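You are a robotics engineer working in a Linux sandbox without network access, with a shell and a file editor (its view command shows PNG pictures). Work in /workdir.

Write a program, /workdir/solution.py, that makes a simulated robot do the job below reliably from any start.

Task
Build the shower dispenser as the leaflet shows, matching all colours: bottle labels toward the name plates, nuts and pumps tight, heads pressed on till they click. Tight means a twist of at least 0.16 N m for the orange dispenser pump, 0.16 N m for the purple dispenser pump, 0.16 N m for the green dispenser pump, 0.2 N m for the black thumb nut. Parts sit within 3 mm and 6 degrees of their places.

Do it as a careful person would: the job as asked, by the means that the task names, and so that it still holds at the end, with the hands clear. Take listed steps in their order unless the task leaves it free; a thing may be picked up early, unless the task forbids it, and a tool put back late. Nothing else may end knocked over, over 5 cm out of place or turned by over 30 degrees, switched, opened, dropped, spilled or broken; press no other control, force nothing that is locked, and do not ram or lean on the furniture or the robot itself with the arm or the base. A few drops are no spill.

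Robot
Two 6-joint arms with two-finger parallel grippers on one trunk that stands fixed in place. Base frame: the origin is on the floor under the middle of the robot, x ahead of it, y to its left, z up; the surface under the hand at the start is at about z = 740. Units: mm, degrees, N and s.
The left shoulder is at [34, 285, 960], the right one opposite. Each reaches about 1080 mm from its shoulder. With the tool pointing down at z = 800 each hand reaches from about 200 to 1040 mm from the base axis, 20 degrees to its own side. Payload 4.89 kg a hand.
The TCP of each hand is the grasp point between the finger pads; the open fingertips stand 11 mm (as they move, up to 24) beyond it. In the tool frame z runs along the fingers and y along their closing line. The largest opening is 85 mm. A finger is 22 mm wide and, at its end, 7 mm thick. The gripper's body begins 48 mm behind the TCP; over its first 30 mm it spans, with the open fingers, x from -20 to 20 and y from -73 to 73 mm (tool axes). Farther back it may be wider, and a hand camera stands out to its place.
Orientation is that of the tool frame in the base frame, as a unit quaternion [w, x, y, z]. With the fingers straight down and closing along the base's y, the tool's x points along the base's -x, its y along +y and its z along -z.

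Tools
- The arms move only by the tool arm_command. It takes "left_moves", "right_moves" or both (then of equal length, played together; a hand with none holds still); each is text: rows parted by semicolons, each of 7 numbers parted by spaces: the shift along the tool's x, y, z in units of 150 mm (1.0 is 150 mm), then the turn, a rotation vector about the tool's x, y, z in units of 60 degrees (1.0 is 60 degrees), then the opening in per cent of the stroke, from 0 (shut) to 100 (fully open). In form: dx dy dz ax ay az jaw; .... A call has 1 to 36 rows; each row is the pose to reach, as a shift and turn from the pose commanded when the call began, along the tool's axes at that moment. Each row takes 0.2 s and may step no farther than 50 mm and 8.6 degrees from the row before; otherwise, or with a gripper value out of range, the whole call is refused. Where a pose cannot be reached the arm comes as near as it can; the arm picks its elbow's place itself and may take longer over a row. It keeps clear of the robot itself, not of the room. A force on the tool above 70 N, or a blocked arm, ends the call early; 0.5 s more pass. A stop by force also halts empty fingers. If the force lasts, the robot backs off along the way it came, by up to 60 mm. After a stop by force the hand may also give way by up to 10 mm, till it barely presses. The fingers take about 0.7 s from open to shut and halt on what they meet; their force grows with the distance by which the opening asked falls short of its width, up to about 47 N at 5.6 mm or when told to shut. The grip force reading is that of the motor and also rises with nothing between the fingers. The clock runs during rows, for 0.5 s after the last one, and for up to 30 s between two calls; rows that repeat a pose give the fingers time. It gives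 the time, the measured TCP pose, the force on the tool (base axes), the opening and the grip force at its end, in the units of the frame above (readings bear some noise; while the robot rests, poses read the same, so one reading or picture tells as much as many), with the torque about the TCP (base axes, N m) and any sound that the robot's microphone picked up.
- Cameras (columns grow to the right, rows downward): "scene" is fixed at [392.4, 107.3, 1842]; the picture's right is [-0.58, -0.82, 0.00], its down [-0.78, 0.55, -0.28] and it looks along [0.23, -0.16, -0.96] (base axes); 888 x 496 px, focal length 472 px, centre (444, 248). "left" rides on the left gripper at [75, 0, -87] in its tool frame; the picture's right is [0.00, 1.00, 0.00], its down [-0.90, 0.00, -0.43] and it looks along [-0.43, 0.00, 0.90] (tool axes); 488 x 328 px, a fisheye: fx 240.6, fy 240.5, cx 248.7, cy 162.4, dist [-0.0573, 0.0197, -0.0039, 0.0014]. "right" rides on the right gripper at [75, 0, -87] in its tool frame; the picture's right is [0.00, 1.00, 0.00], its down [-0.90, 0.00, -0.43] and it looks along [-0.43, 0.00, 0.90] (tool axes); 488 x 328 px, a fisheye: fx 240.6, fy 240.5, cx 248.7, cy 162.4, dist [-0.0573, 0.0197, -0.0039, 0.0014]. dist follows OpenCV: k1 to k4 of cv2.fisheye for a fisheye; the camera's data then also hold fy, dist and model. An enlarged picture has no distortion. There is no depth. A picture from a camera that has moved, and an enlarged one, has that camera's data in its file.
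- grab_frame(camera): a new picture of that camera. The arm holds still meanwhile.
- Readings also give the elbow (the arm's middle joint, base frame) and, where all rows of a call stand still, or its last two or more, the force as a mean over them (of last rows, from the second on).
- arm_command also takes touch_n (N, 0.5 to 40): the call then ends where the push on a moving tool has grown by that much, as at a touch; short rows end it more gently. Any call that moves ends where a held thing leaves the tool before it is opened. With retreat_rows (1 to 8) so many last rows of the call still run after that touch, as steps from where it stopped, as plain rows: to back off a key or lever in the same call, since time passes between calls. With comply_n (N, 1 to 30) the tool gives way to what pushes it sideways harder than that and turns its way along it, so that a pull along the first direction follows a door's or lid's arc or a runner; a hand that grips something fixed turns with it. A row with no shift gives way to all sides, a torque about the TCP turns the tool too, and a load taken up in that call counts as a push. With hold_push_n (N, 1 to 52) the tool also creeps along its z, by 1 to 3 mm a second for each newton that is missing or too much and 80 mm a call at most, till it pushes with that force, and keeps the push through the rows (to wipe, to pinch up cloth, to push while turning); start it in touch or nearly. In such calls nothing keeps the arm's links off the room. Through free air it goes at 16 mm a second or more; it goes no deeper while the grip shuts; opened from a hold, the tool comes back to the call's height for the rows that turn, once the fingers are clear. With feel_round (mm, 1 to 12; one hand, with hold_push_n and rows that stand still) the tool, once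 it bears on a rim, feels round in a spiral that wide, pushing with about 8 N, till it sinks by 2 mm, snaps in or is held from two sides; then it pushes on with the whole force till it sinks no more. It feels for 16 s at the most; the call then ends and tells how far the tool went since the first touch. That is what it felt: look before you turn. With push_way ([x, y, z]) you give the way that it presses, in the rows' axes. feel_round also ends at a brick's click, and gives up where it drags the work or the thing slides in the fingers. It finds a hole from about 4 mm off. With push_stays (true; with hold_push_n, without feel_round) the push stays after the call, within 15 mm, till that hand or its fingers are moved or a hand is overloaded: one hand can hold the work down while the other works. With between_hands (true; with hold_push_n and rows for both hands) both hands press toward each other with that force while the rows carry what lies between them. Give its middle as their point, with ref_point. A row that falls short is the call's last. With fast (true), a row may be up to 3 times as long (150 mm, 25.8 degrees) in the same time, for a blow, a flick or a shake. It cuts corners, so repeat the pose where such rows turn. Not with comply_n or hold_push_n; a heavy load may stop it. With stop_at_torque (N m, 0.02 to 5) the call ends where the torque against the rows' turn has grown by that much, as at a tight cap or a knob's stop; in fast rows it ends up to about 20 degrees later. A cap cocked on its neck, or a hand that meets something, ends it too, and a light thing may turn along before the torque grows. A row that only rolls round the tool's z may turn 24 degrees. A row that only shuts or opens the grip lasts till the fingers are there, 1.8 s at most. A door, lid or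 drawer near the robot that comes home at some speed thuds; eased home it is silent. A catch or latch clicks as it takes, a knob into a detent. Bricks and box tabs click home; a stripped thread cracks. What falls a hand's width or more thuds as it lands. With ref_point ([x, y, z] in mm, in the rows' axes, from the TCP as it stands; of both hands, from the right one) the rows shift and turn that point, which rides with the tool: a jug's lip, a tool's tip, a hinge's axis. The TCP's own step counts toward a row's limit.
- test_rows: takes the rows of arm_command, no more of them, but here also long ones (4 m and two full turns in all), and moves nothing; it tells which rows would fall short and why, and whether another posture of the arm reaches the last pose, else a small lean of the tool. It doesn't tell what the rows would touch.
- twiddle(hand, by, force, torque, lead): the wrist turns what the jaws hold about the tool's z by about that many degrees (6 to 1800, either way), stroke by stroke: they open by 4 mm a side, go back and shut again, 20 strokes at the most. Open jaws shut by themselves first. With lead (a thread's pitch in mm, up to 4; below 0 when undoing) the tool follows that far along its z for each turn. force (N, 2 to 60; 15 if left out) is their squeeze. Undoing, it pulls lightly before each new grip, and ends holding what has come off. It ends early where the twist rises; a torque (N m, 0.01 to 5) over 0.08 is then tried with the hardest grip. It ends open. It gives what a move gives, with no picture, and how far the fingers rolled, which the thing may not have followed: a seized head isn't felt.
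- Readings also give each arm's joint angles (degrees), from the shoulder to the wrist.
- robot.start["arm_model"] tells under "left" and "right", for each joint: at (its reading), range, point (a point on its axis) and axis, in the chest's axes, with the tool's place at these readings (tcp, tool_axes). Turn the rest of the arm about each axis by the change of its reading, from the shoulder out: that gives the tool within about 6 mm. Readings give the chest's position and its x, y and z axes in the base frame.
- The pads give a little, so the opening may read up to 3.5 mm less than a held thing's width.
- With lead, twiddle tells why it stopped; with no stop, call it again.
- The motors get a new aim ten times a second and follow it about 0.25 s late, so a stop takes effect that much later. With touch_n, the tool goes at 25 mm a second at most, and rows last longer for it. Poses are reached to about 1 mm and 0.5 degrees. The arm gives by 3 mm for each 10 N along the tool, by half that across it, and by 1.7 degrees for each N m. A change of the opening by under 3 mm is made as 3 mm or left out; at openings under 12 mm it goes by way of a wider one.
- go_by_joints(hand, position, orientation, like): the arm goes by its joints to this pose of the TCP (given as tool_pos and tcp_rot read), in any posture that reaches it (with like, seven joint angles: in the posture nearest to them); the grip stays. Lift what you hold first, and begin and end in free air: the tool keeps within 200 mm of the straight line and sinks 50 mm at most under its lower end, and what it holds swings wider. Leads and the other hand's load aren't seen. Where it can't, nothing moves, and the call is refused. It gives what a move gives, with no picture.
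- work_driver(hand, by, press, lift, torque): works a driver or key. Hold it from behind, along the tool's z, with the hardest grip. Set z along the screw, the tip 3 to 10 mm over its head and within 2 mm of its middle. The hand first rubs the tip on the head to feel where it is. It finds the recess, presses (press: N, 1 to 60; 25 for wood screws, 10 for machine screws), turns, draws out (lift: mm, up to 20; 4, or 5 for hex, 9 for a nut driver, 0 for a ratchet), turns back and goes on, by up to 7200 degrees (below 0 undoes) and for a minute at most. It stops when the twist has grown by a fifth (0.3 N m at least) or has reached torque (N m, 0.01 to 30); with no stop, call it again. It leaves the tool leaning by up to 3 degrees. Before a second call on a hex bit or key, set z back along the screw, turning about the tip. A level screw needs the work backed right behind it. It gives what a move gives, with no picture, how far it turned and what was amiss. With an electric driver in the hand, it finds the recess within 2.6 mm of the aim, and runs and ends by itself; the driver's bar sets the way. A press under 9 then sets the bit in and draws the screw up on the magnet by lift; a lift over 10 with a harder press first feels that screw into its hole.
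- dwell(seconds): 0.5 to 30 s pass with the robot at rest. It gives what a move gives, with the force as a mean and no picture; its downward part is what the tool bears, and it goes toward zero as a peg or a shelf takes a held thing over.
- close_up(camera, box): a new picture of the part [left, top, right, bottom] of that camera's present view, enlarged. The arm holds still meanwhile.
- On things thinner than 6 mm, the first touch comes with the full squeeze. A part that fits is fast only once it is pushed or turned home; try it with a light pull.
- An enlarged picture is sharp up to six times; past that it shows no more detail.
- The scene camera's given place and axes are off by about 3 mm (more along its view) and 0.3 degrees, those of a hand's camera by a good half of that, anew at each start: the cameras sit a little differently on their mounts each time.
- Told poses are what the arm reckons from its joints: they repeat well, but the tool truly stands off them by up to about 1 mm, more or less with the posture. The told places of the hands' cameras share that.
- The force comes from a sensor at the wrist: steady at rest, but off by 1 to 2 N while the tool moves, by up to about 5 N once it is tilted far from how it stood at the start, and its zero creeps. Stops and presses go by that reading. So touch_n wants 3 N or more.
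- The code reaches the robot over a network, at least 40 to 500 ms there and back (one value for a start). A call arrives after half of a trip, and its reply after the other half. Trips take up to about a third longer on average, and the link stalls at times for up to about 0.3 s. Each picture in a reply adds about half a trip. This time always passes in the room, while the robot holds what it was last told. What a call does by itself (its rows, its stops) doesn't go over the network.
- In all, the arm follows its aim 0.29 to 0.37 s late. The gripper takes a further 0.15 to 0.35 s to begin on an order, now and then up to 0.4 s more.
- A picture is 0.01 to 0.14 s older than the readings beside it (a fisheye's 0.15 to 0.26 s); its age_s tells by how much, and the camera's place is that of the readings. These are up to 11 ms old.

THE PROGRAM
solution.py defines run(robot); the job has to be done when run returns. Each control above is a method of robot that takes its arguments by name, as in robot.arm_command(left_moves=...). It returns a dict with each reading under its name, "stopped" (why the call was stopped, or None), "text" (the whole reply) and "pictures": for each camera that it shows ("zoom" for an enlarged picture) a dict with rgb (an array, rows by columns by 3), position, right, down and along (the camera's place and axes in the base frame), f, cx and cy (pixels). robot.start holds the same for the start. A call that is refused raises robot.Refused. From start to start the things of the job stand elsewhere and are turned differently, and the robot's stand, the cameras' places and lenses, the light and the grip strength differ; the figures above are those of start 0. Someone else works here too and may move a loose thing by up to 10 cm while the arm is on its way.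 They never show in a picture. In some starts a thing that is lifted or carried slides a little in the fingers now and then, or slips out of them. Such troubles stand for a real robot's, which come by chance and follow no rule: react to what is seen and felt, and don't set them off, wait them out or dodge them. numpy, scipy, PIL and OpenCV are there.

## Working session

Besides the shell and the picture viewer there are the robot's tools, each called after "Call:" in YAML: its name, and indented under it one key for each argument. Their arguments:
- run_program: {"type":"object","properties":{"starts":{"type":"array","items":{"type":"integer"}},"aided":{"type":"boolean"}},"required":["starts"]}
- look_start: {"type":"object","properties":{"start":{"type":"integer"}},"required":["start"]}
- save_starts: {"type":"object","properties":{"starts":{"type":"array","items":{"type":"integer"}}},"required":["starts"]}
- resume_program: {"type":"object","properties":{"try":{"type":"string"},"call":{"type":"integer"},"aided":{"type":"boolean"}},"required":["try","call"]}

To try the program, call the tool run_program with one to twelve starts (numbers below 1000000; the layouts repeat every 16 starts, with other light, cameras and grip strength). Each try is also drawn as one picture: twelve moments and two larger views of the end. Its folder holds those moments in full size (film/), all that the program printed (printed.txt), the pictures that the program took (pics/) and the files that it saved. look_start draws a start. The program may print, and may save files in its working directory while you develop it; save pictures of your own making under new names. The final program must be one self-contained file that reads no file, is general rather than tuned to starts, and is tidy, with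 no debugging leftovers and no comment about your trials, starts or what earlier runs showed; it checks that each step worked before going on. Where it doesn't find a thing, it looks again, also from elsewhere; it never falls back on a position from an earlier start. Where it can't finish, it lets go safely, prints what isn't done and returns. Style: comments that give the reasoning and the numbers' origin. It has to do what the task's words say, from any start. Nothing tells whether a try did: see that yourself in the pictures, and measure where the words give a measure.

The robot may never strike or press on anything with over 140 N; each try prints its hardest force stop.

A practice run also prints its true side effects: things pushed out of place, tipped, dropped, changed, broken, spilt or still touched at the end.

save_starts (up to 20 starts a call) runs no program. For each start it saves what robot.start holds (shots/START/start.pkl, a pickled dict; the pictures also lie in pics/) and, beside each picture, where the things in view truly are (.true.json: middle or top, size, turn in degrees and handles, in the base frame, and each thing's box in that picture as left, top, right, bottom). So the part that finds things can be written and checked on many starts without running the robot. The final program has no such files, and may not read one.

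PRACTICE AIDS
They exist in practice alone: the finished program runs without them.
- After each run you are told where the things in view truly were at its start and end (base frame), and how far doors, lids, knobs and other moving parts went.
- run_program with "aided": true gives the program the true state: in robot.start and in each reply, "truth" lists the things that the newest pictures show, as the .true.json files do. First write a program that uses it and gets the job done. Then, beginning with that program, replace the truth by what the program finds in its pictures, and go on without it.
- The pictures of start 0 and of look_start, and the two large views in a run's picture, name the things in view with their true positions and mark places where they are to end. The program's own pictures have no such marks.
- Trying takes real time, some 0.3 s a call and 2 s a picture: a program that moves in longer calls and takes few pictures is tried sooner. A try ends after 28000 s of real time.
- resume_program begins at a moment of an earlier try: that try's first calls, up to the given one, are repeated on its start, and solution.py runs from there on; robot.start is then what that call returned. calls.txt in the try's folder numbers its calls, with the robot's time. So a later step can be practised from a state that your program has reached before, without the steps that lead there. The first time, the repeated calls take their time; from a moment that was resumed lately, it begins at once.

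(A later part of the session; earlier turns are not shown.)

```bash
cd /workdir; cat dev/src/20_arm.py dev/src/30_view.py
```

```text
# ---------------------------------------------------------------------------------------------
# Arms
# ---------------------------------------------------------------------------------------------

# roll is the last joint's angle and balls are points along the links. spare tells how far the arm
# is from its limits: 1 stands for 5 degrees at a joint, or 10 mm from full stretch or the trunk.
Posture = collections.namedtuple("Posture", "roll balls spare")
OUT_OF_REACH = Posture(0.0, None, -np.inf)


class Arm:
    """One arm: its kinematics, and moves given as poses in the base frame."""

    # Link lengths, read off arm_model: upper arm, forearm, sideways offset of the wrist,
    # wrist link, and from the wrist's crossing point to the TCP.
    UPPER, FORE, OFFSET, WRIST, HAND = 425.0, 392.0, 134.0, 100.0, 242.0
    ROLL_LIMIT = 168.0  # the last joint stops at 175

    def __init__(self, robot, side):
        self.robot, self.side = robot, side
        self.sign = 1 if side == "left" else -1
        model = robot.start["arm_model"][side]
        self.shoulder = vec(*robot.start["chest position"]) + model["point"][0]
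        self.ranges = np.array(model["range"], float)
        self.lens = robot.start["pictures"][side]
        self.camera = Camera()
        self.heard = ""
        self.way_in = []  # the last poses by which the hand came down from free air
        self.mishaps = []  # poses that it failed to reach, or to grip at
        self.read(robot.start)
        self.jaw = min(self.width, FULL_OPEN)

    def read(self, reply):
        w, x, y, z = reply[self.side + "_tcp_rot"]
        self.T = pose(reply[self.side + "_tool_pos"], Rotation.from_quat([x, y, z, w]).as_matrix())
        self.width = reply[self.side + "_gripper_width"]
        self.force = vec(*reply[self.side + "_ft_force"])
        self.torque = vec(*reply[self.side + "_ft_torque"])
        self.stopped, self.text = reply["stopped"], reply["text"]
        self.heard += "".join(line for line in self.text.split("\n") if line.startswith("heard"))

    def solve(self, T):
        """Inverse kinematics, elbow up."""
        z = T[:3, 2]
        crossing = T[:3, 3] - self.HAND * z
        reach = crossing - self.shoulder
        if norm(reach[:2]) < 2 * self.OFFSET:
            return OUT_OF_REACH
        bearing = np.radians(heading(reach)) + self.sign * np.arcsin(self.OFFSET / norm(reach[:2]))
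        ahead = vec(np.cos(bearing), np.sin(bearing), 0)
        left = vec(-ahead[1], ahead[0], 0)
        link = unit(np.cross(z, left))
        wrist = crossing - self.WRIST * link + self.sign * self.OFFSET * left
        span = wrist - self.shoulder
        cosine = (span @ span - self.UPPER ** 2 - self.FORE ** 2) / (2 * self.UPPER * self.FORE)
        if abs(cosine) > 1:
            return OUT_OF_REACH
        bend = np.arccos(cosine)
        upper = (np.arctan2(span @ ahead, span[2])
                 - np.arctan2(self.FORE * np.sin(bend), self.UPPER + self.FORE * cosine))
        pitch = upper + bend - np.arctan2(link @ ahead, link[2]) + np.pi / 2
        elbow = self.shoulder + self.UPPER * (np.sin(upper) * ahead + np.cos(upper) * Z)
        corner = crossing - self.WRIST * link
        balls = np.array([crossing + 70 * z, crossing, crossing - 25 * z, corner, corner - 25 * link,
                          *np.linspace(wrist, elbow, 5)])
        angles, (low, high) = np.degrees([upper, bend, pitch]), self.ranges[[1, 3, 4]].T
        spare = min(*(angles - low) / 5, *(high - angles) / 5, (1 - abs(cosine)) / 0.05,
                    (box_distance(balls - TRUNK.centre, TRUNK.half, 0).min() - 110) / 10,
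                    (0.95 - abs(z @ left)) / 0.05)  # the last is the wrist's singularity
        return Posture(np.degrees(np.arctan2(-T[:3, 1] @ link, -T[:3, 0] @ link)), balls, spare)

    def reaches(self, T):
        """Whether a pose is in reach, with enough to spare for later corrections."""
        posture = self.solve(T)
        return posture.spare > 1.2 and abs(posture.roll) < self.ROLL_LIMIT

    def dislike(self, T):
        """A cost for poses like those that went wrong, so that a retry is made another way."""
        return 40 * sum(norm((T - bad)[:3, 3]) < 60 and norm((T - bad)[:3, :3]) < 0.45 for bad in self.mishaps)

    def line(self, start, end, step, angle, spare):
        """Poses along a straight line, or None. The hand turns the way that its roll allows."""
        (yaw0, lean0), (yaw1, lean1) = yaw_and_lean(start), yaw_and_lean(end)
        shift, short = end[:3, 3] - start[:3, 3], wrap(yaw1 - yaw0)
        for spin in (short, short - np.copysign(360, short)):
            count = int(max(norm(shift) / step, (abs(spin) + norm(lean1 - lean0)) / angle)) + 1
            poses = [tool_down(start[:3, 3] + f * shift, yaw0 + f * spin, lean0 + f * (lean1 - lean0))
                     for f in np.arange(count + 1) / count]
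            rolls, _, spares = zip(*map(self.solve, poses))
            rolls = np.abs(np.unwrap(rolls, period=360))
            # An arm that starts near a limit may go on, as long as it gets no nearer.
            if (min(spares) > min(spare, spares[0] - 0.1)
                    and rolls.max() < max(self.ROLL_LIMIT + 4, rolls[0] + 1)):
                return poses[1:]
        return None

    def call(self, control, **arguments):
        try:
            self.read(getattr(self.robot, control)(**arguments))
        except self.robot.Refused as refusal:
            raise Trouble(f"{control} was refused: {refusal}")

    def play(self, rows, **options):
        """Plays rows of (pose, opening). True if they all ran."""
        while rows:
            back, lines = inverse(self.T), []
            for T, jaw in rows[:36]:
                step = back @ T
                rotvec = turn_of(step[:3, :3])
                if norm(rotvec) > 170:  # a rotation vector flips at half a turn
                    break
                numbers = [*step[:3, 3] / 150, *rotvec / 60, 100 * jaw / FULL_OPEN]
                lines.append(" ".join(f"{n:.5f}" for n in numbers))
                self.jaw = jaw
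            self.call("arm_command", **{self.side + "_moves": ";".join(lines)}, **options)
            if self.stopped:
                return False
            rows = rows[len(lines):]
        return True

    def move(self, *goals, step=42.0, opening=None, **options):
        """Goes through the goals in straight lines. True if nothing stopped it.

        The arm follows about 0.35 s late, so two rows of rest at each goal keep it from
        cutting the corner. A new opening is taken up after the first goal.
        """
        rows, here, jaw = [], self.T, self.jaw
        for goal in goals:
            line = self.line(here, goal, step, 7.5, spare=0.1)
            if line is None:
                raise Trouble(f"the {self.side} arm cannot go that way")
            if goal is goals[-1] or not np.allclose(here, goal):
                rows += [(T, jaw) for T in line + [goal] * 2]
            here, jaw = goal, jaw if opening is None else opening
        return self.play(rows, **options)

    def go(self, *goals, **options):
        """A move through free air, which has to arrive; what a push has left over is made up."""
        for way in (goals, goals[-1:]):
            if not self.move(*way, **options):
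                break
            off = inverse(goals[-1]) @ self.T
            if norm(off[:3, 3]) < 4 and norm(turn_of(off[:3, :3])) < 3:
                return
        if "left the tool" not in self.text:
            self.mishaps.append(goals[-1])
        raise Trouble(f"the {self.side} arm did not arrive: {self.stopped or 'out of reach'}")

    def set_jaw(self, opening):
        """A row that only works the grip lasts till the fingers are there."""
        self.play([(self.T, min(opening, FULL_OPEN))] * 2)

    def look(self, points):
        """An enlarged picture of these points by the hand's camera."""
        picture = self.robot.close_up(camera=self.side, box=zoom_box(self, points))["pictures"]["zoom"]
        return View(picture, self.camera, [Thing(Shape(finger_blocks(self.width) + HAND_BODY[:1]), self.T)])

    def outline(self):
        """Things that between them take in the whole arm."""
        balls = self.solve(self.T).balls
        return [Thing(Shape(finger_blocks(self.width) + HAND_BODY), self.T)] + [
            Thing(Shape([rod(140, (-65, 65))]), pose(p)) for p in [*balls, *np.linspace(balls[-1], self.shoulder, 5)]]


# ---------------------------------------------------------------------------------------------
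# Pictures
# ---------------------------------------------------------------------------------------------

COLOURS = ("orange", "purple", "green")


def ramp(values, low, high):
    return np.clip((values - low) / (high - low), 0, 1)


def disc(size):
    size = 2 * int(max(size, 1) / 2) + 1
    return cv2.getStructuringElement(cv2.MORPH_ELLIPSE, (size, size))


def sample(image, uv):
    uv = uv.astype(np.float32)
    return cv2.remap(image, uv[..., 0], uv[..., 1], cv2.INTER_LINEAR, borderMode=cv2.BORDER_REPLICATE)


class Camera:
    """What is learnt about a camera: how it really sits, and how it renders the board's colour."""

    def __init__(self):
        self.error = np.eye(4)
        self.tint = vec(-0.11, -0.03)  # log(R/G) and log(B/G) of the board in white light


class View:
    """A picture without distortion, with its camera's pose."""

    def __init__(self, picture, camera, hand=()):
        self.camera, self.hand = camera, hand
        self.rgb = picture["rgb"].astype(np.float32)
        self.smooth = cv2.GaussianBlur(self.rgb, (0, 0), 0.8)
        self.size = vec(*self.rgb.shape[1::-1])
        self.f, self.centre = picture["f"], vec(picture["cx"], picture["cy"])
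        self.told = pose(picture["position"], np.array([picture[k] for k in ("right", "down", "along")]).T)
        logs = np.log(cv2.GaussianBlur(self.rgb, (0, 0), 1.3) + 8)
        self.chroma = logs[..., [0, 2]] - logs[..., [1]]
        self.light = logs.mean(2)
        self.paints, self.tones = {}, {}
        self.screen = self.depth = np.full(self.light.shape, np.inf, np.float32)

    def depths(self, things):
        """For each pixel, the distance of the nearest of these things."""
        cells = self.pixels(4)
        rays = self.ray(cells).reshape(-1, 3)
        depth = np.full(len(rays), 1e6)
        for thing in things:
            uv = self.project(thing.points)
            if (uv.max(0) > 0).all() and (uv.min(0) < self.size).all():
                depth = np.minimum(depth, thing.entry(self.eye, rays))
        depth = cv2.erode(depth.reshape(cells.shape[:2]).astype(np.float32), disc(3))
        return cv2.resize(depth, self.light.shape[::-1], interpolation=cv2.INTER_NEAREST)

    def behind(self, things, ground=()):
        """This view with the hand and these things standing in it, where they may hide others."""
        view = copy.copy(self)
        view.screen = self.depths([*things, *self.hand])
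        view.depth = np.minimum(view.screen, self.depths(ground))
        return view

    @property
    def T(self):
        return self.told @ self.camera.error

    @property
    def eye(self):
        return self.T[:3, 3]

    def project(self, points):
        local = apply(inverse(self.T), points)
        return self.centre + self.f * local[..., :2] / np.maximum(local[..., 2:], 5.0)

    def scale(self, points):
        """Pixels to the millimetre at these points."""
        return self.f / np.maximum(self.distance(points), 5.0)

    def distance(self, points):
        return (points - self.eye) @ self.T[:3, 2]

    def pixels(self, cell=1):
        """The middles of the picture's pixels, or of square cells of them."""
        return np.stack(np.meshgrid(*(np.arange((cell - 1) / 2, n, cell) for n in self.size)), -1)

    def ray(self, uv):
        """Rays through pixels, each reaching 1 mm along the camera's axis."""
        return (uv - self.centre) / self.f @ self.T[:3, :2].T + self.T[:3, 2]

    def on_level(self, uv, z):
        ray = self.ray(uv)
        return self.eye + ray * (z - self.eye[2]) / np.minimum(ray[..., 2:], -0.01)

    def holds(self, uv, margin=3):
        return np.all((uv > margin) & (uv < self.size - 1 - margin), axis=-1)

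    def shows(self, points):
        """Which points are in the picture, and not behind anything."""
        uv = self.project(points)
        seen = self.holds(uv)
        u, v = uv[seen].round().astype(int).T
        seen[seen] = self.distance(points[seen]) < self.depth[v, u] + 4
        return seen

    def hidden(self, point):
        """A mask of what stands nearer than a point."""
        return self.screen < self.distance(point) - 4

    def tone(self, blur):
        """The blurred logarithm of the picture: differences in it don't depend on the light."""
        if blur not in self.tones:
            self.tones[blur] = cv2.GaussianBlur(np.log(self.rgb + 20), (0, 0), blur)
        return self.tones[blur]

    def draw(self, things, grow=0):
        """A mask of what the things cover."""
        mask = np.zeros(self.light.shape, np.uint8)
        for thing in things:
            for block in thing.shape.blocks:
                uv = np.clip(self.project(apply(thing.T, block.points)), -2e4, 2e4)
                cv2.fillConvexPoly(mask, cv2.convexHull((uv * 8).astype(np.int32)), 1, shift=3)
        return (cv2.dilate(mask, disc(2 * grow)) if grow else mask) > 0

    def paint(self, colour, scale):
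        """How much each pixel looks like a part of this colour, from 0 to 1.

        Shadows and lamps move a colour along the warm axis only; across it lie green and purple.
        Against the board's tint, warm is 0.3 for the table, 0.55 for wood and 0.8 and more for
        orange; magenta is -0.04 for the board and 0.07 for the table and a nut.
        """
        if colour not in self.paints:
            red, blue = np.moveaxis(self.chroma - self.camera.tint.astype(np.float32), 2, 0)
            warm, magenta = red - blue, red + 0.65 * blue
            lit = ramp(self.light, 2.7, 3.0)  # the colour of near black is noise
            if colour == "green":
                paint = ramp(-magenta, 0.12, 0.24) * ramp(-red, -0.1, 0.0) * lit
            elif colour == "purple":
                paint = ramp(magenta, 0.14, 0.28) * ramp(blue, 0.0, 0.12) * lit
            elif colour == "orange":
                paint = ramp(warm, 0.45, 0.72) * ramp(red, 0.12, 0.22) * lit
            else:
                # Darker than what lies around it, and neither board-green nor table-warm.
                span = 2 * int(20 * scale) + 1
                around = cv2.morphologyEx(self.light, cv2.MORPH_CLOSE, np.ones((span, span), np.uint8))
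                dark = around - self.light
                grey = (ramp(magenta, -0.01, 0.03) * ramp(-magenta, -0.24, -0.16)
                        * ramp(0.1 * dark - warm, -0.26, -0.16))
                paint = np.maximum(grey * ramp(dark, 0.06, 0.2),
                                   ramp(dark, 0.75, 1.0) * ramp(-warm, -0.45, -0.3) * ramp(-abs(magenta), -0.25, -0.15))
            self.paints[colour] = paint.astype(np.float32)
        return self.paints[colour]

    def changes(self, earlier):
        """By what share each pixel differs from an earlier picture of the same fixed camera."""
        rise = cv2.GaussianBlur(np.log((self.rgb + 20) / (earlier + np.float32(20))), (0, 0), 1)
        return np.abs(rise - np.median(rise, (0, 1))).max(2)  # the exposure varies


def blobs(mask, scale, gap=2):
    """A mask's solid patches, joined over gaps (mm): (middle, area in square mm, mask) for each."""
    mask = cv2.morphologyEx(mask.astype(np.uint8), cv2.MORPH_CLOSE, disc(gap * scale))
    mask = cv2.morphologyEx(mask, cv2.MORPH_OPEN, disc(5 * scale))
    count, labels, stats, middles = cv2.connectedComponentsWithStats(mask)
    return [(middles[i], stats[i, cv2.CC_STAT_AREA] / scale ** 2, labels == i) for i in range(1, count)]


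def zoom_box(arm, points):
    """The part of a hand camera's fisheye picture that holds these points."""
    local = apply(inverse(arm.T @ CAMERA), points)
    lens = arm.lens
    K = np.array([[lens["f"], 0, lens["cx"]], [0, lens["fy"], lens["cy"]], [0, 0, 1]])
    uv = cv2.fisheye.distortPoints((local[:, :2] / np.maximum(local[:, 2:], 1))[None], K,
                                   np.asarray(lens["dist"], float))[0]
    size = vec(*lens["rgb"].shape[1::-1]) - 1
    middle = np.clip((uv.min(0) + uv.max(0)) / 2, 30, size - 30)
    half = np.maximum(np.ptp(uv, axis=0) / 2, 30)
    return [int(n) for n in (*np.maximum(middle - half, 0), *np.minimum(middle + half, size))]


# ---------------------------------------------------------------------------------------------
# Fitting a shape to pictures
# ---------------------------------------------------------------------------------------------

# The ways in which a fit may move a thing: columns of (shift, turn) in the base frame.
FREE = np.eye(6)
ON_TABLE = FREE[:, [0, 1, 5]]
LEVEL = FREE[:, [0, 1, 2, 5]]


def edges(thing, view, count=40):
    """Points on a thing's visible edges: in space, in the picture, their normals there, and
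    whether they are on the outline of its coloured part (the normal then points outward)."""
    shape, points, along, hulls = thing.shape, [], [], []
    for block in shape.outlined:
        corners = apply(thing.T, block.points)
        uv = view.project(corners).astype(np.float32)
        loop = cv2.convexHull(uv, returnPoints=False)[:, 0]
        hulls.append(uv[loop])
        loop = np.append(loop, loop[0])
        steps = np.diff(uv[loop], axis=0)
        way = np.append(0, np.cumsum(np.hypot(*steps.T)))
        at = (np.arange(count) + 0.5) * way[-1] / count
        i = np.searchsorted(way, at) - 1
        share = ((at - way[i]) / (way[i + 1] - way[i]))[:, None]
        points.append(corners[loop[i]] * (1 - share) + corners[loop[i + 1]] * share)
        along.append(steps[i])
    marks = apply(thing.T, shape.marks)
    points = np.vstack(points + [marks.mean(1)])
    along = np.vstack(along + [view.project(marks[:, 1]) - view.project(marks[:, 0])])
    normals = along[:, ::-1] * (1, -1) / np.maximum(np.hypot(*along.T), 1e-9)[:, None]
    uv = view.project(points)
    outer = np.arange(len(uv)) < count * (min(1, len(hulls)) if shape is PUMP else len(hulls))
    for hull in hulls:
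        side = np.roll(hull, -1, axis=0) - hull
        offset = (uv + normals)[:, None] - hull
        outer &= (offset[..., 0] * side[:, 1] - offset[..., 1] * side[:, 0]).max(1) > 0
    seen = view.shows(points) & (thing.entry(view.eye, points - view.eye) > 1)
    return points[seen], uv[seen], normals[seen], outer[seen]


def edge_profiles(thing, view, width, rough):
    """How strong an edge lies at each offset (mm) across each of the thing's edge points.

    rough goes by the colour mask alone, which draws a poor first guess in from farther away.
    """
    points, uv, normals, outer = edges(thing, view)
    if rough:
        points, uv, normals, outer = points[outer], uv[outer], normals[outer], outer[outer]
    if len(points) < 4:
        return None
    scale = float(view.scale(points).mean())
    pitch = max(0.7, width * scale / 14)
    steps = pitch * np.arange(-int(width * scale / pitch) - 2, int(width * scale / pitch) + 3)
    lines = uv[:, None] + steps[:, None] * normals[:, None]
    if thing.colour:
        paint = view.paint(thing.colour, scale)
        gap = max(pitch, 2.0) * normals[:, None]
        falls = (sample(paint, lines - gap) - sample(paint, lines + gap))[:, 1:-1]
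    if rough:
        strength = np.maximum(falls, 0)
    else:
        beside = normals[:, None, ::-1] * (1.5, -1.5)
        tones = sum(sample(view.smooth, lines + k * beside) for k in (-1, 0, 1)) / 3
        slope = np.linalg.norm(tones[:, 2:] - tones[:, :-2], axis=2) / (2 * min(pitch, 1.5))
        slope /= tones.mean((1, 2))[:, None] + 20
        strength = slope / (slope + 0.06)  # a change of 6 % a pixel counts half
        if thing.colour:
            strength[outer] *= 0.55 + 0.45 * falls[outer]
    return points, uv, normals, strength, steps[1:-1] / scale


def edge_equations(thing, view, width, rough):
    """For each edge found: its point, the way that moves it across, its offset and its weight."""
    profiles = edge_profiles(thing, view, width, rough)
    if profiles is None:
        return np.zeros((0, 3)), np.zeros((0, 3)), np.zeros(0), np.zeros(0)
    points, uv, normals, strength, offsets = profiles
    peaks = (strength[:, 1:-1] >= strength[:, :-2]) & (strength[:, 1:-1] >= strength[:, 2:])
    merit = peaks * strength[:, 1:-1] * np.exp(-(offsets[1:-1] / width) ** 2)
    rows, best = np.arange(len(points)), merit.argmax(1) + 1
    before, peak, after = (strength[rows, best + k] for k in (-1, 0, 1))
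    shift = np.clip(0.5 * (before - after) / np.minimum(before - 2 * peak + after, -1e-6), -0.5, 0.5)
    found = offsets[best] + shift * (offsets[1] - offsets[0])
    across = np.c_[normals, -(normals * (uv - view.centre)).sum(1) / view.f] @ view.T[:3, :3].T
    return points, across, found, ramp(peak * (merit.max(1) > 0), 0.12, 0.6)


def moved(T, twist, pivot):
    """T after a small twist (shift, turn in radians) about a pivot."""
    R = turn(np.degrees(twist[3:]))
    return pose(pivot + R @ (T[:3, 3] - pivot) + twist[:3], R @ T[:3, :3])


def robust_step(rows, found, weights, width, damping):
    """Least squares in which edges far from the others' consensus lose their say."""
    step, say = np.zeros(rows.shape[1]), weights
    for _ in range(4):
        step = np.linalg.solve(rows.T @ (rows * say[:, None]) + np.diag(damping), rows.T @ (say * found))
        say = weights / (1 + ((found - rows @ step) / (0.25 * width)) ** 2)
    return step


def fit(thing, views, ways, widths, rough=False):
    """Moves a thing till its edges lie on those in the views."""
    for width in widths:
        parts = [edge_equations(thing, view, width, rough) for view in views]
        points, across, found, weights = (np.concatenate(column) for column in zip(*parts))
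        rows = np.c_[across, np.cross(points - thing.middle, across)] @ ways
        damping = 0.05 * (ways ** 2).T @ vec(1, 1, 1, 200, 200, 200)
        twist = ways @ robust_step(rows, found, weights, width, damping)
        thing = thing.at(moved(thing.T, twist, thing.middle))
    return thing


def support(thing, views):
    """The mean edge strength within half a millimetre of the thing's edges, from 0 to 1."""
    values = []
    for view in views:
        profiles = edge_profiles(thing, view, 1.0, False)
        if profiles is not None:
            strength, offsets = profiles[3:]
            values.append(strength[:, np.abs(offsets) <= 0.5].max(1))
    return float(np.concatenate(values).mean()) if values else 0.0


def overlap(thing, views, patches):
    """Intersection over union of the thing's outline with its colour patch in each view."""
    both = either = 0
    for view, patch in zip(views, patches):
        drawn = view.draw([thing]) & ~view.hidden(thing.middle)
        both += np.count_nonzero(drawn & patch)
        either += np.count_nonzero(drawn | patch)
    return both / max(either, 1)


def lattice(reach, step):
    """Shifts within a reach along x, y and z."""
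    spans = [step * np.arange(-int(r / step), int(r / step) + 1) for r in reach]
    return np.stack(np.meshgrid(*spans), -1).reshape(-1, 3)


def slide(thing, views, reach, step):
    return best_shift(thing, views, lattice(reach, step), step)


def best_shift(thing, views, shifts, step):
    """The one of these shifts, a step apart, that puts a thing's edges on the strongest edges
    of the views. Gives the shifted thing and that strength."""
    total, count = np.zeros(len(shifts)), 0
    for view in views:
        points, _, normals, _ = edges(thing, view)
        if len(points) == 0:
            continue
        blur = max(0.8, 0.4 * step * float(view.scale(thing.middle)))
        uv, tone = view.project(points[None] + shifts[:, None]), view.tone(round(blur))
        slope = np.linalg.norm(sample(tone, uv + blur * normals) - sample(tone, uv - blur * normals), axis=2)
        total += (slope / (slope + 0.15) * view.holds(uv)).sum(1)
        count += len(points)
    return thing.at(shifted(thing.T, shifts[total.argmax()])), total.max() / max(count, 1)


def calibrate(things, views, camera, widths):
    """Fits level things and, with them, the error of the camera that took all the views.

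    Seen with the hand turned and leant several ways, a misplaced camera makes a thing seem to
    move; the one error that keeps it still is the camera's.
    """
    for width in widths:
        rows, found, weights = [], [], []
        for (k, thing), view in itertools.product(enumerate(things), views):
            points, across, offsets, weight = edge_equations(thing, view, width, False)
            row = np.zeros((len(points), 7 + 3 * len(things)))
            R = view.T[:3, :3]
            row[:, :6] = -np.c_[across @ R, np.cross(points - view.eye, across) @ R]
            row[:, 6] = across[:, 2]  # all stand on the same board
            row[:, 7 + 3 * k:10 + 3 * k] = np.c_[across, np.cross(points - thing.middle, across)] @ ON_TABLE
            rows.append(row), found.append(offsets), weights.append(weight)
        damping = vec(0.3, 0.3, 0.3, 3e4, 3e4, 3e4, 0.05, *[0.05, 0.05, 100] * len(things))
        step = robust_step(np.vstack(rows), np.concatenate(found), np.concatenate(weights), width, damping)
        camera.error = camera.error @ pose(step[:3], turn(np.degrees(step[3:6])))
        things = [thing.at(moved(thing.T, ON_TABLE @ step[7 + 3 * k:10 + 3 * k] + FREE[2] * step[6], thing.middle))
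                  for k, thing in enumerate(things)]
    return things
```

```bash
cd /workdir; cat dev/src/40_recognise.py; cat dev/spy.py dev/hooks.py dev/resume.py dev/replay.py dev/build.sh
```

```text
# ---------------------------------------------------------------------------------------------
# Telling how a part lies
# ---------------------------------------------------------------------------------------------

def attitudes(shape):
    """A spread of the ways in which a part can stand, lean or lie."""
    spins = range(0, 360, 45) if shape is HEAD else (0,)
    if shape is BOTTLE:
        standing = [turn(a * Z) for a in range(0, 90, 15)]
    else:
        standing = [turn(a * Z) @ turn(tilt * Y) for a in spins for tilt in (0, 180)]
    tilts = {NUT: (20, 40, 60, 90, 135), HEAD: (45, 90)}.get(shape, (90,))
    step = 45 if shape is HEAD else 15
    return standing + [turn(a * Z) @ turn(tilt * Y) @ turn(spin * Z)
                       for a in range(0, 360, step) for tilt in tilts for spin in spins]


def crossing(views, pixels):
    """The point nearest to the rays through these pixels."""
    across = [np.eye(3) - np.outer(ray, ray) for ray in map(unit, map(View.ray, views, pixels))]
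    return np.linalg.solve(sum(across), sum(a @ view.eye for a, view in zip(across, views)))


def patch_near(view, colour, point, size):
    """The patch of a colour at a point, with the pieces that a label or a gleam has cut off."""
    scale, uv = float(view.scale(point)), view.project(point)
    painted = (view.paint(colour, scale) > 0.5) & ~view.hidden(point)
    pieces = [b for b in blobs(painted, scale) if norm(b[0] - uv) < size * scale]
    if not pieces:
        return None
    main = max(pieces, key=lambda b: b[1] / (1 + (norm(b[0] - uv) / (0.5 * size * scale)) ** 2))[2]
    near = cv2.dilate(main.astype(np.uint8), disc(6 * scale)) > 0
    return np.any([mask for _, _, mask in pieces if (mask & near).any()], axis=0)


CLOSING_IN = (3, 3, 2, 2, 1.5, 1.2, 1, 1)  # how far off, in mm, edges are sought in each round


def resting(shape, R, point, level):
    """The pose in which a shape, turned by R, rests on a level with its middle over a point."""
    return pose((*(point - R @ shape.bulk)[:2], level - (shape.points @ R[2]).min()), R)


def plain_to_see(thing, views):
    """Whether a thing's edges, and its colour if it has one, show where they should.

    Right fits have a support of 0.55 to 0.85 in each view. Print and clutter give as much at
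    times, but not the colour; that may in turn be lost to a gleam in one of the views.
    """
    supports = [s for s in (support(thing, [view]) for view in views) if s > 0] or [0]
    if min(supports) < 0.42 or np.mean(supports) < 0.5:
        return False
    paints = [paint_on(thing, view) for view in views] if thing.colour else [1]
    return np.mean([p for p in paints if p is not None] or [0]) > 0.45


def relief(things, near, reach):
    """A function that gives the height of the things' top under points near a point."""
    cells = near * (1, 1, 0) + lattice((reach, reach, 0), 1.5)
    eye = vec(*near[:2], 1e5)  # so far up that its rays fall straight
    things = [t for t in things if Obstacles([t]).gaps(near[None], 2 * reach)[0] < 2 * reach]
    shares = np.min([t.entry(eye, cells - eye) for t in things] + [np.ones(len(cells))], axis=0)
    heights = (eye[2] * (1 - shares)).reshape(round(len(cells) ** 0.5), -1).astype(np.float32)
    return lambda points: cv2.remap(heights, ((points[..., :2] - cells[0, :2]) / 1.5).astype(np.float32), None,
                                    cv2.INTER_NEAREST, borderMode=cv2.BORDER_REPLICATE)


def ways_to_lie(shape, near, things, step):
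    """How a spacer or the bar can lie on and against things: (attitude, places of its middle).

    For each heading and place, it leans the way that lets its middle come lowest.
    """
    height_under = relief(things, near, 45 + shape.radius)
    spots = near * (1, 1, 0) + lattice((45, 45, 0), step)
    if shape is BAR:
        points = lattice((1, 13, 0), 1) * (20, 9, 0) - 4 * Z
        leans = [turn(pitch * X) @ turn(roll * Y) for pitch in (0, 3, -3, 7, -7, 13, -13, 20, -20, 28, -28)
                 for roll in (0, 15, -15, 33, -33, 52, -52, 75, -75)]
    else:
        points = np.vstack([ring(15, z, count=12)[:, 0] for z in np.linspace(-47.5, 47.5, 20)])
        leans = [turn((90 + side * pitch) * X) for pitch in (0, *range(4, 40, 4), 45, 52, 60, 70) for side in (1, -1)]
        yield np.eye(3), spots + np.outer(height_under((spots[:, None] + points[:12])).max(1) + 47.5, Z)
    for yaw in range(0, 180, 3 if shape is BAR else 5):
        attitudes = [turn(yaw * Z) @ lean for lean in leans]
        levels = np.array([(height_under(spots[:, None] + points @ R.T) - points @ R[2]).max(1) for R in attitudes])
        for k in np.unique(levels.argmin(0)):
            yield attitudes[k], (spots + np.outer(levels[k], Z))[levels.argmin(0) == k]


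def gleam_on(thing, view):
    """How much brighter a thing is than what lies close round it."""
    inside = view.draw([thing])
    around = view.draw([thing], 5 * view.scale(thing.middle)) & ~inside
    return view.light[inside].mean() - view.light[around].mean() if inside.any() and around.any() else 0.0


def recognise_metal(shape, views, near, things, hint):
    """Bare metal mirrors what is round it, so its edges have to tell where it is.

    A gleam or a shadow can pass for an edge. A fit that is misled by one tends to hover or to
    sink into something, or it leaves part of the gleam outside.
    """
    step, bare, obstacles = 4.0 if shape is BAR else 2.5, [view.behind([]) for view in views], Obstacles(things)

    def in_sight(guess):
        return sum(len(edges(guess, v)[0]) for v in views) / max(sum(len(edges(guess, v)[0]) for v in bare), 1)

    def merit(guess):
        gap = obstacles.gaps(apply(guess.T, shape.skin), 5.0).min()
        gleam = np.mean([gleam_on(guess, view) for view in views])
        return support(guess, views) + gleam + 0.3 * in_sight(guess) + 0.5 * overlap(guess, *hint) - 0.04 * abs(gap)

    slid = [best_shift(Thing(shape, pose(near - R @ shape.bulk, R)), bare, places - near, step)
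            for R, places in ways_to_lie(shape, near, things, step)]
    slid.sort(key=lambda s: -s[1] - 0.4 * overlap(s[0], *hint))
    guesses = [fit(guess, views, ways, step * vec(1, 0.8, 0.6, 0.5, 0.4, 0.3))
               for guess, _ in slid[:25] for ways in (ON_TABLE, FREE)]
    guesses = [g for g in guesses if in_sight(g) > 0.5 and overlap(g, *hint) > 0.12 and plain_to_see(g, views)]
    return max(guesses, key=merit, default=None)


def recognise(shape, colour, views, near, things, hint=None):
    """The pose of a part near a point, from two or more views, or None.

    things are what it may lie on, the board and the table first. A hint is further views, and
    a patch in each that the part should cover; without one, too much would pass for bare metal.
    """
    if colour is None:
        return hint and recognise_metal(shape, views, near, things, hint)
    levels = [t.points[:, 2].max() for t in things[:2]]
    patches = [patch_near(view, colour, near, shape.radius + 25) for view in views]
    if any(patch is None for patch in patches):
        return None
    middle = crossing(views, [np.argwhere(p).mean(0)[::-1] for p in patches])
    guesses = [Thing(shape, pose(middle - R @ shape.bulk, R), colour) for R in attitudes(shape)]
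    if colour in COLOURS:
        guesses.sort(key=lambda guess: -overlap(guess, views, patches))
        wide = 0.15 * shape.radius + 2
        guesses = [fit(g, views, FREE, wide * vec(1, 1, 0.7, 0.5), rough=True) for g in guesses[:16]]
    else:  # a black part's patch takes in its shadow, so go by the edges alone
        flat = [Thing(shape, resting(shape, turn(tilt * Y), middle, level), colour)
                for tilt in (0, 180) for level in levels]
        slid = [slide(g, views, (4.5, 4.5, 9), 1.5) for g in guesses]
        slid += [slide(g, views, (12, 12, 0), 1.0) for g in flat]
        guesses = [guess for guess, _ in sorted(slid, key=lambda s: -s[1])[:16]]
    guesses = [fit(guess, views, FREE, CLOSING_IN) for guess in guesses]
    guesses = [g for g in guesses if g.points[:, 2].min() > min(levels) - 4 and plain_to_see(g, views)
               and overlap(g, views, patches) > (0.55 if colour in COLOURS else 0.3)]
    return max(guesses, key=lambda g: support(g, views) + 0.2 * overlap(g, views, patches), default=None)


def ways_to_slip(thing, T, pads):
    """How a thing can move between the pads of a tool at T: it slides along the tool's x and z
    and swings about its y, and a head may spin about its own axis."""
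    turns = [(T[:3, 1], pads)] + [(thing.T[:3, 2], thing.T[:3, 3])] * (thing.shape is HEAD)
    return np.array([(*T[:3, 0], 0, 0, 0), (*T[:3, 2], 0, 0, 0)]
                    + [(*np.cross(axis, thing.middle - pivot), *axis) for axis, pivot in turns]).T


def after_slip(thing, views, T, pads):
    """A held thing where it now is. One camera tells depth poorly, so a slip has to fit clearly
    better than none, the more so the farther it goes, and it can't go upward."""
    ways = ways_to_slip(thing, T, pads)
    starts = [(dx, dz, swung, 0) for dx in (0, -4, 4) for dz in (0, 4, 8, 13) for swung in (0, -7, 7, -15, 15)]
    if thing.shape is HEAD:
        starts += [(0, dz, 0, spun) for dz in (0, 4) for spun in (-30, -20, -10, 10, 20, 30)]
    seen = []
    for dx, dz, *angles in starts:
        twist = ways @ vec(dx, dz, *np.radians(angles))[:ways.shape[1]]
        guess = thing.at(moved(thing.T, twist, thing.middle))
        for free in [ways] + [ways[:, 2:]] * (dx == dz == 0):
            seen.append(fit(guess, views, free, (3, 2, 1.5, 1, 1, 0.8)))

    def merit(guess):
        slid = apply(guess.T @ inverse(thing.T), pads) - pads
        return support(guess, views) - 0.065 - 0.008 * norm(slid) - 0.1 * max(0, slid[2] - 1)

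    best = max(seen, key=merit)
    return best if merit(best) > support(thing, views) else thing


def paint_on(thing, view):
    """How much of the thing's colour shows where it should be; None if that place is hidden."""
    body = Thing(Shape(thing.shape.blocks[:1]), thing.T)
    drawn = view.draw([body])
    seen = drawn & ~view.hidden(thing.middle)
    if not view.holds(view.project(body.points)).all() or seen.sum() <= 0.5 * drawn.sum():
        return None
    return float(view.paint(thing.colour, float(view.scale(thing.middle)))[seen].mean())


def nut_likeness(view, mask, point):
    """Above 0 for a dark patch that could be a nut: solid, and sharp-edged unlike a shadow."""
    scale = float(view.scale(point))
    solid = cv2.morphologyEx(mask.astype(np.uint8), cv2.MORPH_OPEN, disc(10 * scale)) > 0
    if not 150 < solid.sum() / scale ** 2 < 1600:
        return 0.0
    middle = view.on_level(np.argwhere(solid).mean(0)[::-1], point[2])
    lying = [np.eye(3)] + [turn(a * Z) @ turn(80 * Y) for a in range(0, 360, 30)]
    sharpness = max(slide(Thing(NUT, pose(middle - R @ NUT.bulk, R)), [view], (5, 5, 0), 1.0)[1] for R in lying)
    return 100 * (sharpness - 0.4)


def label_signs(bottle, views):
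    """For each of a bottle's four sides, the jump in colour at the upper and lower edges of
    where a label would be (79 and 28 mm up); None for a side that is not in sight."""
    signs = []
    for quarter in range(4):
        side, jumps = bottle.T @ upright((0, 0, 0), 90 * quarter), []
        for view, (on, off) in itertools.product(views, ((75, 84), (33, 22))):
            on, off = (apply(side, [(22, y, z) for y in range(-14, 15, 2)]) for z in (on, off))
            seen = view.shows(on) & view.shows(off)
            if unit(view.eye - on[7]) @ side[:3, 0] > 0.2 and seen.sum() > 7:
                on, off = (sample(view.chroma, view.project(p[seen])[None])[0] for p in (on, off))
                jumps.append(np.median(np.linalg.norm(on - off, axis=1)))
        signs.append(float(np.mean(jumps)) if len(jumps) > 1 else None)
    return signs


def plate_colours(bracket, view):
    """The colours of the name plates, bay by bay."""
    shares = {}
    for y, colour in itertools.product(BAY_Y, COLOURS):
        points = apply(bracket.T, [(-30, y + dy, z) for dy in range(-22, 23, 2) for z in (9, 11, 13, 15, 17)])
        shares[y, colour] = sample(view.paint(colour, 1.0), view.project(points)[None]).mean()
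    return max(itertools.permutations(COLOURS), key=lambda order: sum(shares[key] for key in zip(BAY_Y, order)))


def find_board(views, level):
    """The board's pose from wide views: an oblong of its size that is less red than the table
    round it, with the bright bar and bracket on it."""
    cell, yaws, scores = 5.0, range(-16, 17, 2), 0
    x, y = np.meshgrid(np.arange(200, 1150, cell), np.arange(-800, 800, cell), indexing="ij")
    offsets = np.stack(np.meshgrid(np.arange(-330, 331, cell), np.arange(-470, 471, cell), indexing="ij"), -1)

    def rise(image, yaw, middle, half):
        beyond = (np.abs(offsets @ turn(yaw * Z)[:2, :2] - middle[:2]) - half).max(2)
        outside, inside = (beyond > 0) & (beyond < 25), (beyond < 0) & (beyond > -25)
        return cv2.filter2D(image, -1, (inside / inside.sum() - outside / outside.sum()).astype(np.float32))

    for view in views:
        uv = view.project(np.stack([x, y, np.full_like(x, level)], -1))
        red, light = sample(view.chroma[..., 0], uv), sample(view.light, uv)
        red = np.clip(red - np.percentile(red, 60), -0.2, 0.0)
        light = np.clip(light - cv2.medianBlur((light * 40).astype(np.uint8), 31) / np.float32(40), 0.0, 0.4)
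        scores += np.array([0.2 * (rise(light, yaw, BAR_AT, (20, 118)) + rise(light, yaw, BRACKET_AT, (30, 118)))
                            - rise(red, yaw, np.zeros(3), BOARD_HALF) for yaw in yaws])
    k, i, j = np.unravel_index(scores.argmax(), scores.shape)
    if scores.max() < 0.05 * len(views):
        raise Trouble("the parts board is not to be seen")
    return fit(Thing(BOARD, upright((x[i, j], y[i, j], level), yaws[k])), views, ON_TABLE, (12, 9, 6, 5)).T


def find_leaflet(views, board):
    """The room that the leaflet takes up, behind the board."""
    guesses = [Thing(LEAFLET, board @ upright((260, 0, -BOARD_THICK), yaw) @ pose(R=LEAFLET_LEAN))
               for yaw in range(-20, 21, 4)]
    card = max((slide(guess, views, (90, 180, 0), 6) for guess in guesses), key=lambda s: s[1])[0]
    return Thing(LEAFLET_ROOM, fit(card, views, ON_TABLE, (12, 9, 6, 5)).T)




# ======================= development only =======================
import pickle, time, traceback, io, os, sys
NAMES={n:globals()[n] for n in 'BOTTLE SPACER BAR NUT PUMP HEAD BRACKET LEAFLET_ROOM WOODWORK BOARD'.split()}
def nm(t): return (t.colour or '')[:3]+'-'+[n for n,s in NAMES.items() if s is t.shape][0].lower()
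def shp(n):
    for k,sh in (('bottle',BOTTLE),('spacer',SPACER),('bar',BAR),('nut',NUT),('head',HEAD),('dispenser pump',PUMP),('bracket',BRACKET)):
        if k in n: return sh
LIMIT=2700
class Spy:
    n=0; pics=0; clock=0; truth=[]; out=None
    def __init__(s,robot):
        s.robot=robot; s.start=robot.start; s.Refused=robot.Refused; s.f=open('replies.pkl','wb'); s.keep('start',{},robot.start,True)
    def keep(s,name,k,r,full=False):
        Spy.clock=r.get('clock',Spy.clock)
        if r.get('truth'): Spy.truth=r['truth']
        q=dict(r)
        if not full: q['pictures']={c:{a:b for a,b in p.items() if a!='rgb'} for c,p in r.get('pictures',{}).items()}
        pickle.dump((Spy.n,name,k,q),s.f); s.f.flush()
    def __getattr__(s,name):
        def f(**k):
            try: r=getattr(s.robot,name)(**k)
            except s.robot.Refused as e:
                Spy.n+=1; pickle.dump((Spy.n,name,k,str(e)),s.f); note('REFUSED',name,e); raise
            Spy.n+=1
            for p in r.get('pictures',{}).values(): p['k']=Spy.pics; Spy.pics+=1
            s.keep(name,k,r)
            if Spy.clock>LIMIT and not hasattr(Spy,'over'): Spy.over=1; raise TimeoutError
            ex=[l[:150] for l in r['text'].split('\n') if l and not l.startswith(('left_','right_','chest','clock','left j','right j','stopped in row','stops so far','hardest press'))]
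            if name in('arm_command','twiddle','dwell') and (ex or r['stopped']):
                h=k.get('hand') or ('left' if 'left_moves' in k else 'right')
                note('   .',name[:4],h[0],r[h+'_tool_pos'],'F',r[h+'_ft_force'],'w',r[h+'_gripper_width'],'|'.join(ex))
            return r
        return f
def note(*a):
    if Spy.out is None: Spy.out=open('dev.txt','w')
    print(f'{Spy.n:4d} {Spy.clock:6.0f}',*a,file=Spy.out,flush=True)
def r1(v): return '('+' '.join('%.1f'%x for x in np.ravel(v))+')'
def vs(t):
    if t is None: return 'None'
    p=t.shape.points; c=apply(t.T,(p.min(0)+p.max(0))/2)
    s=f'{nm(t)} {r1(c)} yaw {yaw_of(t.T):.1f} tilt {tilt_of(t.T):.1f}'
    tr=[x for x in Spy.truth if shp(x['name']) is t.shape and (t.colour is None or t.colour in x['name'])]
    if tr:
        x=min(tr,key=lambda x:norm(c-x['centre'])); per={BOTTLE:360,HEAD:360,BAR:180,BRACKET:180}.get(t.shape)
        s+=f" | err {r1(c-x['centre'])}"+(f" dyaw {wrap(yaw_of(t.T)-x['yaw']+90,per):.1f}" if per else '')+f" ttilt {x['tilt']}"
    return s
def spy(cls,name,after):
    old=getattr(cls,name) if cls else globals()[name]
    def f(*a,**k):
        t0=time.process_time()
        try: r=old(*a,**k)
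        except Trouble as e:
            note('  !',name,e); raise
        msg=after(r,*a,**k)
        if msg is not None: note(name,msg,*(['cpu %.1f'%(time.process_time()-t0)] if time.process_time()-t0>2 else []))
        return r
    if cls: setattr(cls,name,f)
    else: globals()[name]=f
class P(pickle.Pickler):
    ids={}
    def persistent_id(s,o):
        if isinstance(o,Spy): return 'robot'
        if isinstance(o,np.ndarray) and o.dtype==np.uint8 and o.ndim==3 and o.size>1e6 and id(o) in P.ids: return ('rgb',P.ids[id(o)])
        if isinstance(o,View): return ('view',o.meta,o.camera.error.copy(),o.camera.tint.copy(),[(t.T,t.shape.blocks[0].centre[1]*2-8) for t in o.hand if len(o.hand)==1],np.minimum(np.dstack([o.depth,o.screen])[2::4,2::4],6e4).astype("f2"))
        if isinstance(o,type) and globals().get(o.__name__) is o and o.__module__==Job.__module__: return 'class '+o.__name__
        if isinstance(o,Shape):
            for n,x in NAMES.items():
                if x is o: return n
def unpickler(f,robot=None,folder=None):
    class U(pickle.Unpickler):
        def persistent_load(s,i):
            if i[0]=='rgb':
                files=sorted((x for x in os.listdir(folder+'/pics') if x.endswith('png') and not x.startswith('000_')),key=lambda x:int(x.split('_')[0]))
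                return cv2.imread(f'{folder}/pics/{files[i[1]]}')[...,::-1].copy()
            if i[0]=='view':
                _,meta,err,tint,hand,depth=i; c=Camera(); c.error,c.tint=err,tint
                files=sorted((x for x in os.listdir(folder+'/pics') if x.endswith('png') and not x.startswith('000_')),key=lambda x:int(x.split('_')[0]))
                v=View(dict(meta,rgb=cv2.imread(f"{folder}/pics/{files[meta['k']]}")[...,::-1].copy()),c,[Thing(Shape(finger_blocks(w)+HAND_BODY[:1]),T) for T,w in hand])
                d=cv2.resize(depth.astype("f4"),v.light.shape[::-1],interpolation=cv2.INTER_NEAREST); v.depth,v.screen=(d,d) if d.ndim==2 else (d[...,0],d[...,1]); v.file=files[meta['k']]; return v
            return robot if i=='robot' else globals()[i[6:]] if i.startswith('class ') else NAMES[i]
    return U(f)
_init=View.__init__
def _vi(self,picture,*a): _init(self,picture,*a); self.meta={k:v for k,v in picture.items() if k!='rgb'}
View.__init__=_vi
_look=Arm.look
def _lk(self,points): Spy.view=_look(self,points); return Spy.view
Arm.look=_lk
def case(kind,*data):
    with open(f'case_{kind}_{Spy.n:04d}_{len(case.seen)}.pkl','wb') as f: P(f).dump((Spy.truth,*data))
    case.seen.append(kind)
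case.seen=[]
_support=support
def support(thing,views):
    support.last=_support(thing,views); return support.last
support.last=0

_tn=Bench.take_note
def take_note(self): _tn(self); P.ids[id(self.notes[-1][0])]=Spy.pics-1
Bench.take_note=take_note
spy(Bench,'calibrate',lambda r,b,a:f'{a.side} level {r:.2f} {vs(b.bracket)} cam {r1(a.camera.error[:3,3])} {r1(turn_of(a.camera.error[:3,:3])*10)}/10 sup {support.last:.2f} {b.colours} tint {r1(a.camera.tint*100)}')
spy(None,'recognise',lambda r,s,c,v,n,l,hint=None:case('rec',s,c,v,n,l,r,hint) or (f'{vs(r)} sup {support(r,v):.2f}' if r else f'no {nm(Thing(s,None,c))} at {r1(n)}'))
spy(Bench,'survey',lambda r,b,*a:f'loose {len(b.loose)} missing {[nm(Thing(s,None,c)) for s,c in b.missing()]}')
spy(Bench,'measure',lambda r,b,a,t:f'{a.side} {vs(r)} sup {support.last:.2f}')
def _pl(r,*a,**k):
    if not r: return 'none'
    x,y=yaw_and_lean(r.thing.T@r.grip.G),yaw_and_lean(r.goal@r.grip.G)
    return f'{r.arm.side} w {r.grip.width} open {r.opening} tip {r1(apply(r.grip.G,tip_reach(r.grip.width)*Z))} yaw/lean {x[0]:.0f} {norm(x[1]):.0f} -> {y[0]:.0f} {norm(y[1]):.0f}'
spy(Job,'plan',_pl)
spy(Job,'measure_seat',lambda r,j,a,s:f'{r1(r[:3,3])} yaw {yaw_of(r):.1f} vs nominal {r1((r-j.bench.bracket.T@s.seat)[:3,3])} sup {support.last:.2f}')
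_watch=Hold.watch
def watch(h):
    before=h.part.copy(),None if h.sighted is None else h.sighted.copy()
    try: _watch(h)
    except Trouble as e: note('  ! watch',e); raise
    case('watch',h.thing,h.grip,h.arm.T,before,h.part,Spy.view)
    d=h.part@inverse(before[0])
    note('watch',f'w {h.arm.width}','' if np.allclose(d,np.eye(4)) else f'SLIP {r1((h.part-before[0])[[0,2],3])} {r1(turn_of(d[:3,:3])[1])}',f'sup {support(h.thing.at(h.arm.T@h.sighted),[Spy.view.behind([])]):.2f}',vs(h.thing.at(h.arm.T@h.part)))
Hold.watch=watch
spy(Job,'lower',lambda r,j,*a,**k:f'{r:.1f}')
_pts=plain_to_see
def plain_to_see(thing,views):
    plain_to_see.last=(thing,views); return _pts(thing,views)
def _in(r,j,s):
    t,v=plain_to_see.last; case('insp',j.bench.fitted[s.name],v,t)
    return f'{s.name}: high {r[0]:.1f} turned {r[1]:.1f} {vs(t)} sup {support(t,v):.2f} paint {[round(paint_on(t,x) or -1,2) for x in v] if t.colour else ""}'
spy(Job,'inspect',_in)
spy(None,'plan_shove',lambda r,*a:'none' if not r else f'{r.arm.side} at {r1(r.T[:3,3])} way {r1(r.way)} yaw {yaw_and_lean(r.T)[0]:.0f} lean {r1(yaw_and_lean(r.T)[1])}')
spy(Job,'shove',lambda r,*a:str(r))
spy(Job,'move_aside',lambda r,j,t,lay:f'{lay} {r}')
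for _n in 'pick carry insert tighten press rearrange let_go regrip put_down'.split(): spy(Job,_n,lambda *a,**k:None)
spy(Job,'align',lambda r,j,*a:f'{a[1:]}')
_survey=Bench.survey; _wide=Bench.wide_view; _over=Bench.overview; _fc=Bench.follow_changes; _ex=Bench.examine
def keep_truth():
    for t in Spy.truth:
        if not any(u['name']==t['name'] and norm(vec(*u['centre'])-t['centre'])<6 for u in Spy.truths): Spy.truths.append(t)
Spy.truths=[]
def wide_view(self,arm,stance): v=_wide(self,arm,stance); keep_truth(); return v
def overview(self): v=_over(self); keep_truth(); Spy.scene=v; return v
def survey(self,wanted):
    Spy.truths=[]; _survey(self,wanted)
    for shape,colour in wanted[:len(wanted)==1]:
        for t in Spy.truths:
            if shp(t['name']) is shape and (colour is None or colour in t['name']): note('  truth',t['name'],t['yaw'],t['tilt'],'rel',r1(apply(inverse(self.board),t['centre'])))
def follow_changes(self,*kind):
    known=self.others(); note('  changes'); _fc(self,*kind); case('chg',kind,Spy.scene,self.notes,known,self.board,Spy.truths)
def examine(self,kinds,point,radius,hint=None):
    note('  examine',r1(apply(inverse(self.board),point)),radius); return _ex(self,kinds,point,radius,hint)
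Bench.survey,Bench.wide_view,Bench.overview,Bench.follow_changes,Bench.examine=survey,wide_view,overview,follow_changes,examine
spy(None,'find_board',lambda r,v,l:case('board',v,r) or r1(r[:3,3])+' %.1f'%yaw_of(r))
spy(None,'find_leaflet',lambda r,v,b:case('leaf',v,r) or r1(apply(inverse(b),r.T[:3,3]))+' %.0f'%heading(r.T[:3,1]))
_push=Job.push
def push(arm,forces,stir=0.0):
    r=_push(arm,forces,stir); note('  push',forces,stir,'z',arm.T[2,3].round(1),'F',arm.force,r); return r
Job.push=staticmethod(push)
_fit_part=Job.fit_part
def fit_part(self,step):
    note('=====',step.name)
    if not self.hold:
        with open(f'state_{Spy.n}.pkl','wb') as f: P(f).dump(self)
    return _fit_part(self,step)
Job.fit_part=fit_part
_run=run
def run(robot):
    try: _run(Spy(robot))
    except Exception: note(traceback.format_exc()); print(traceback.format_exc(limit=-2))
    print('clock',Spy.clock,'calls',Spy.n)
# ---- resume harness: RESUME=(folder, call, step names) is set by a file before this one ----
def _resumed(robot):
    folder,n,names=RESUME; folder='/workdir/runs/'+folder
    job=unpickler(open(f'{folder}/state_{n}.pkl','rb'),robot,folder).load(); b=job.bench
    b.__dict__.setdefault('scene_camera',Camera()); b.__dict__.setdefault('notes',[])
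    b.notes=[(v.rgb.astype(np.uint8) if isinstance(v,View) else v,t) for v,t in b.notes]
    for arm in b.arms: arm.read(robot.start); arm.robot=robot
    b.robot=robot; Spy.n=n
    if 'prepare' in globals(): prepare(job)
    for stage in stages(b.colours):
        stage=[s for s in stage if s.name not in job.done and (names is None or s.name in names)]
        if stage and not job.do_stage(stage): break
    for arm in b.arms: b.park(arm)
    print('done',sorted(job.done))
_run=_resumed
"""replay.py RUN [upto]: runs ../solution.py on the recorded replies, in /tmp/replay/RUN"""
import sys,os,glob,cv2
sys.path.insert(0,'/workdir/dev'); from rep import replies
d=sys.argv[1]; upto=int(sys.argv[2]) if len(sys.argv)>2 else 10**6
R=replies(d); files=sorted((x for x in os.listdir(f'/workdir/runs/{d}/pics') if x.endswith('png') and not x.startswith('000_')),key=lambda x:int(x.split('_')[0]))
os.makedirs(f'/tmp/replay/{d}',exist_ok=True); os.chdir(f'/tmp/replay/{d}')
if not os.path.exists('pics'): os.symlink(f'/workdir/runs/{d}/pics','pics')
class Fake:
    class Refused(Exception): pass
    start=R[0][2]; n=0; k=0
    def __getattr__(s,name):
        def f(**k):
            s.n+=1
            if s.n>min(upto,len(R)-1): sys.exit()
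            nm,kk,r=R[s.n]
            if nm!=name: print('diverged at',s.n); sys.exit()
            if isinstance(r,str): raise s.Refused(r)
            for p in r.get('pictures',{}).values(): p['rgb']=cv2.imread('pics/'+files[s.k])[...,::-1].copy(); s.k+=1
            return r
        return f
import solution; solution.run(Fake())
#!/bin/bash
# build.sh [extra dev files]: the sources, then whatever overrides them for an experiment
cd /workdir/dev; cat src/*.py "$@" > ../solution.py; python3 -m py_compile ../solution.py && wc -l ../solution.py
```

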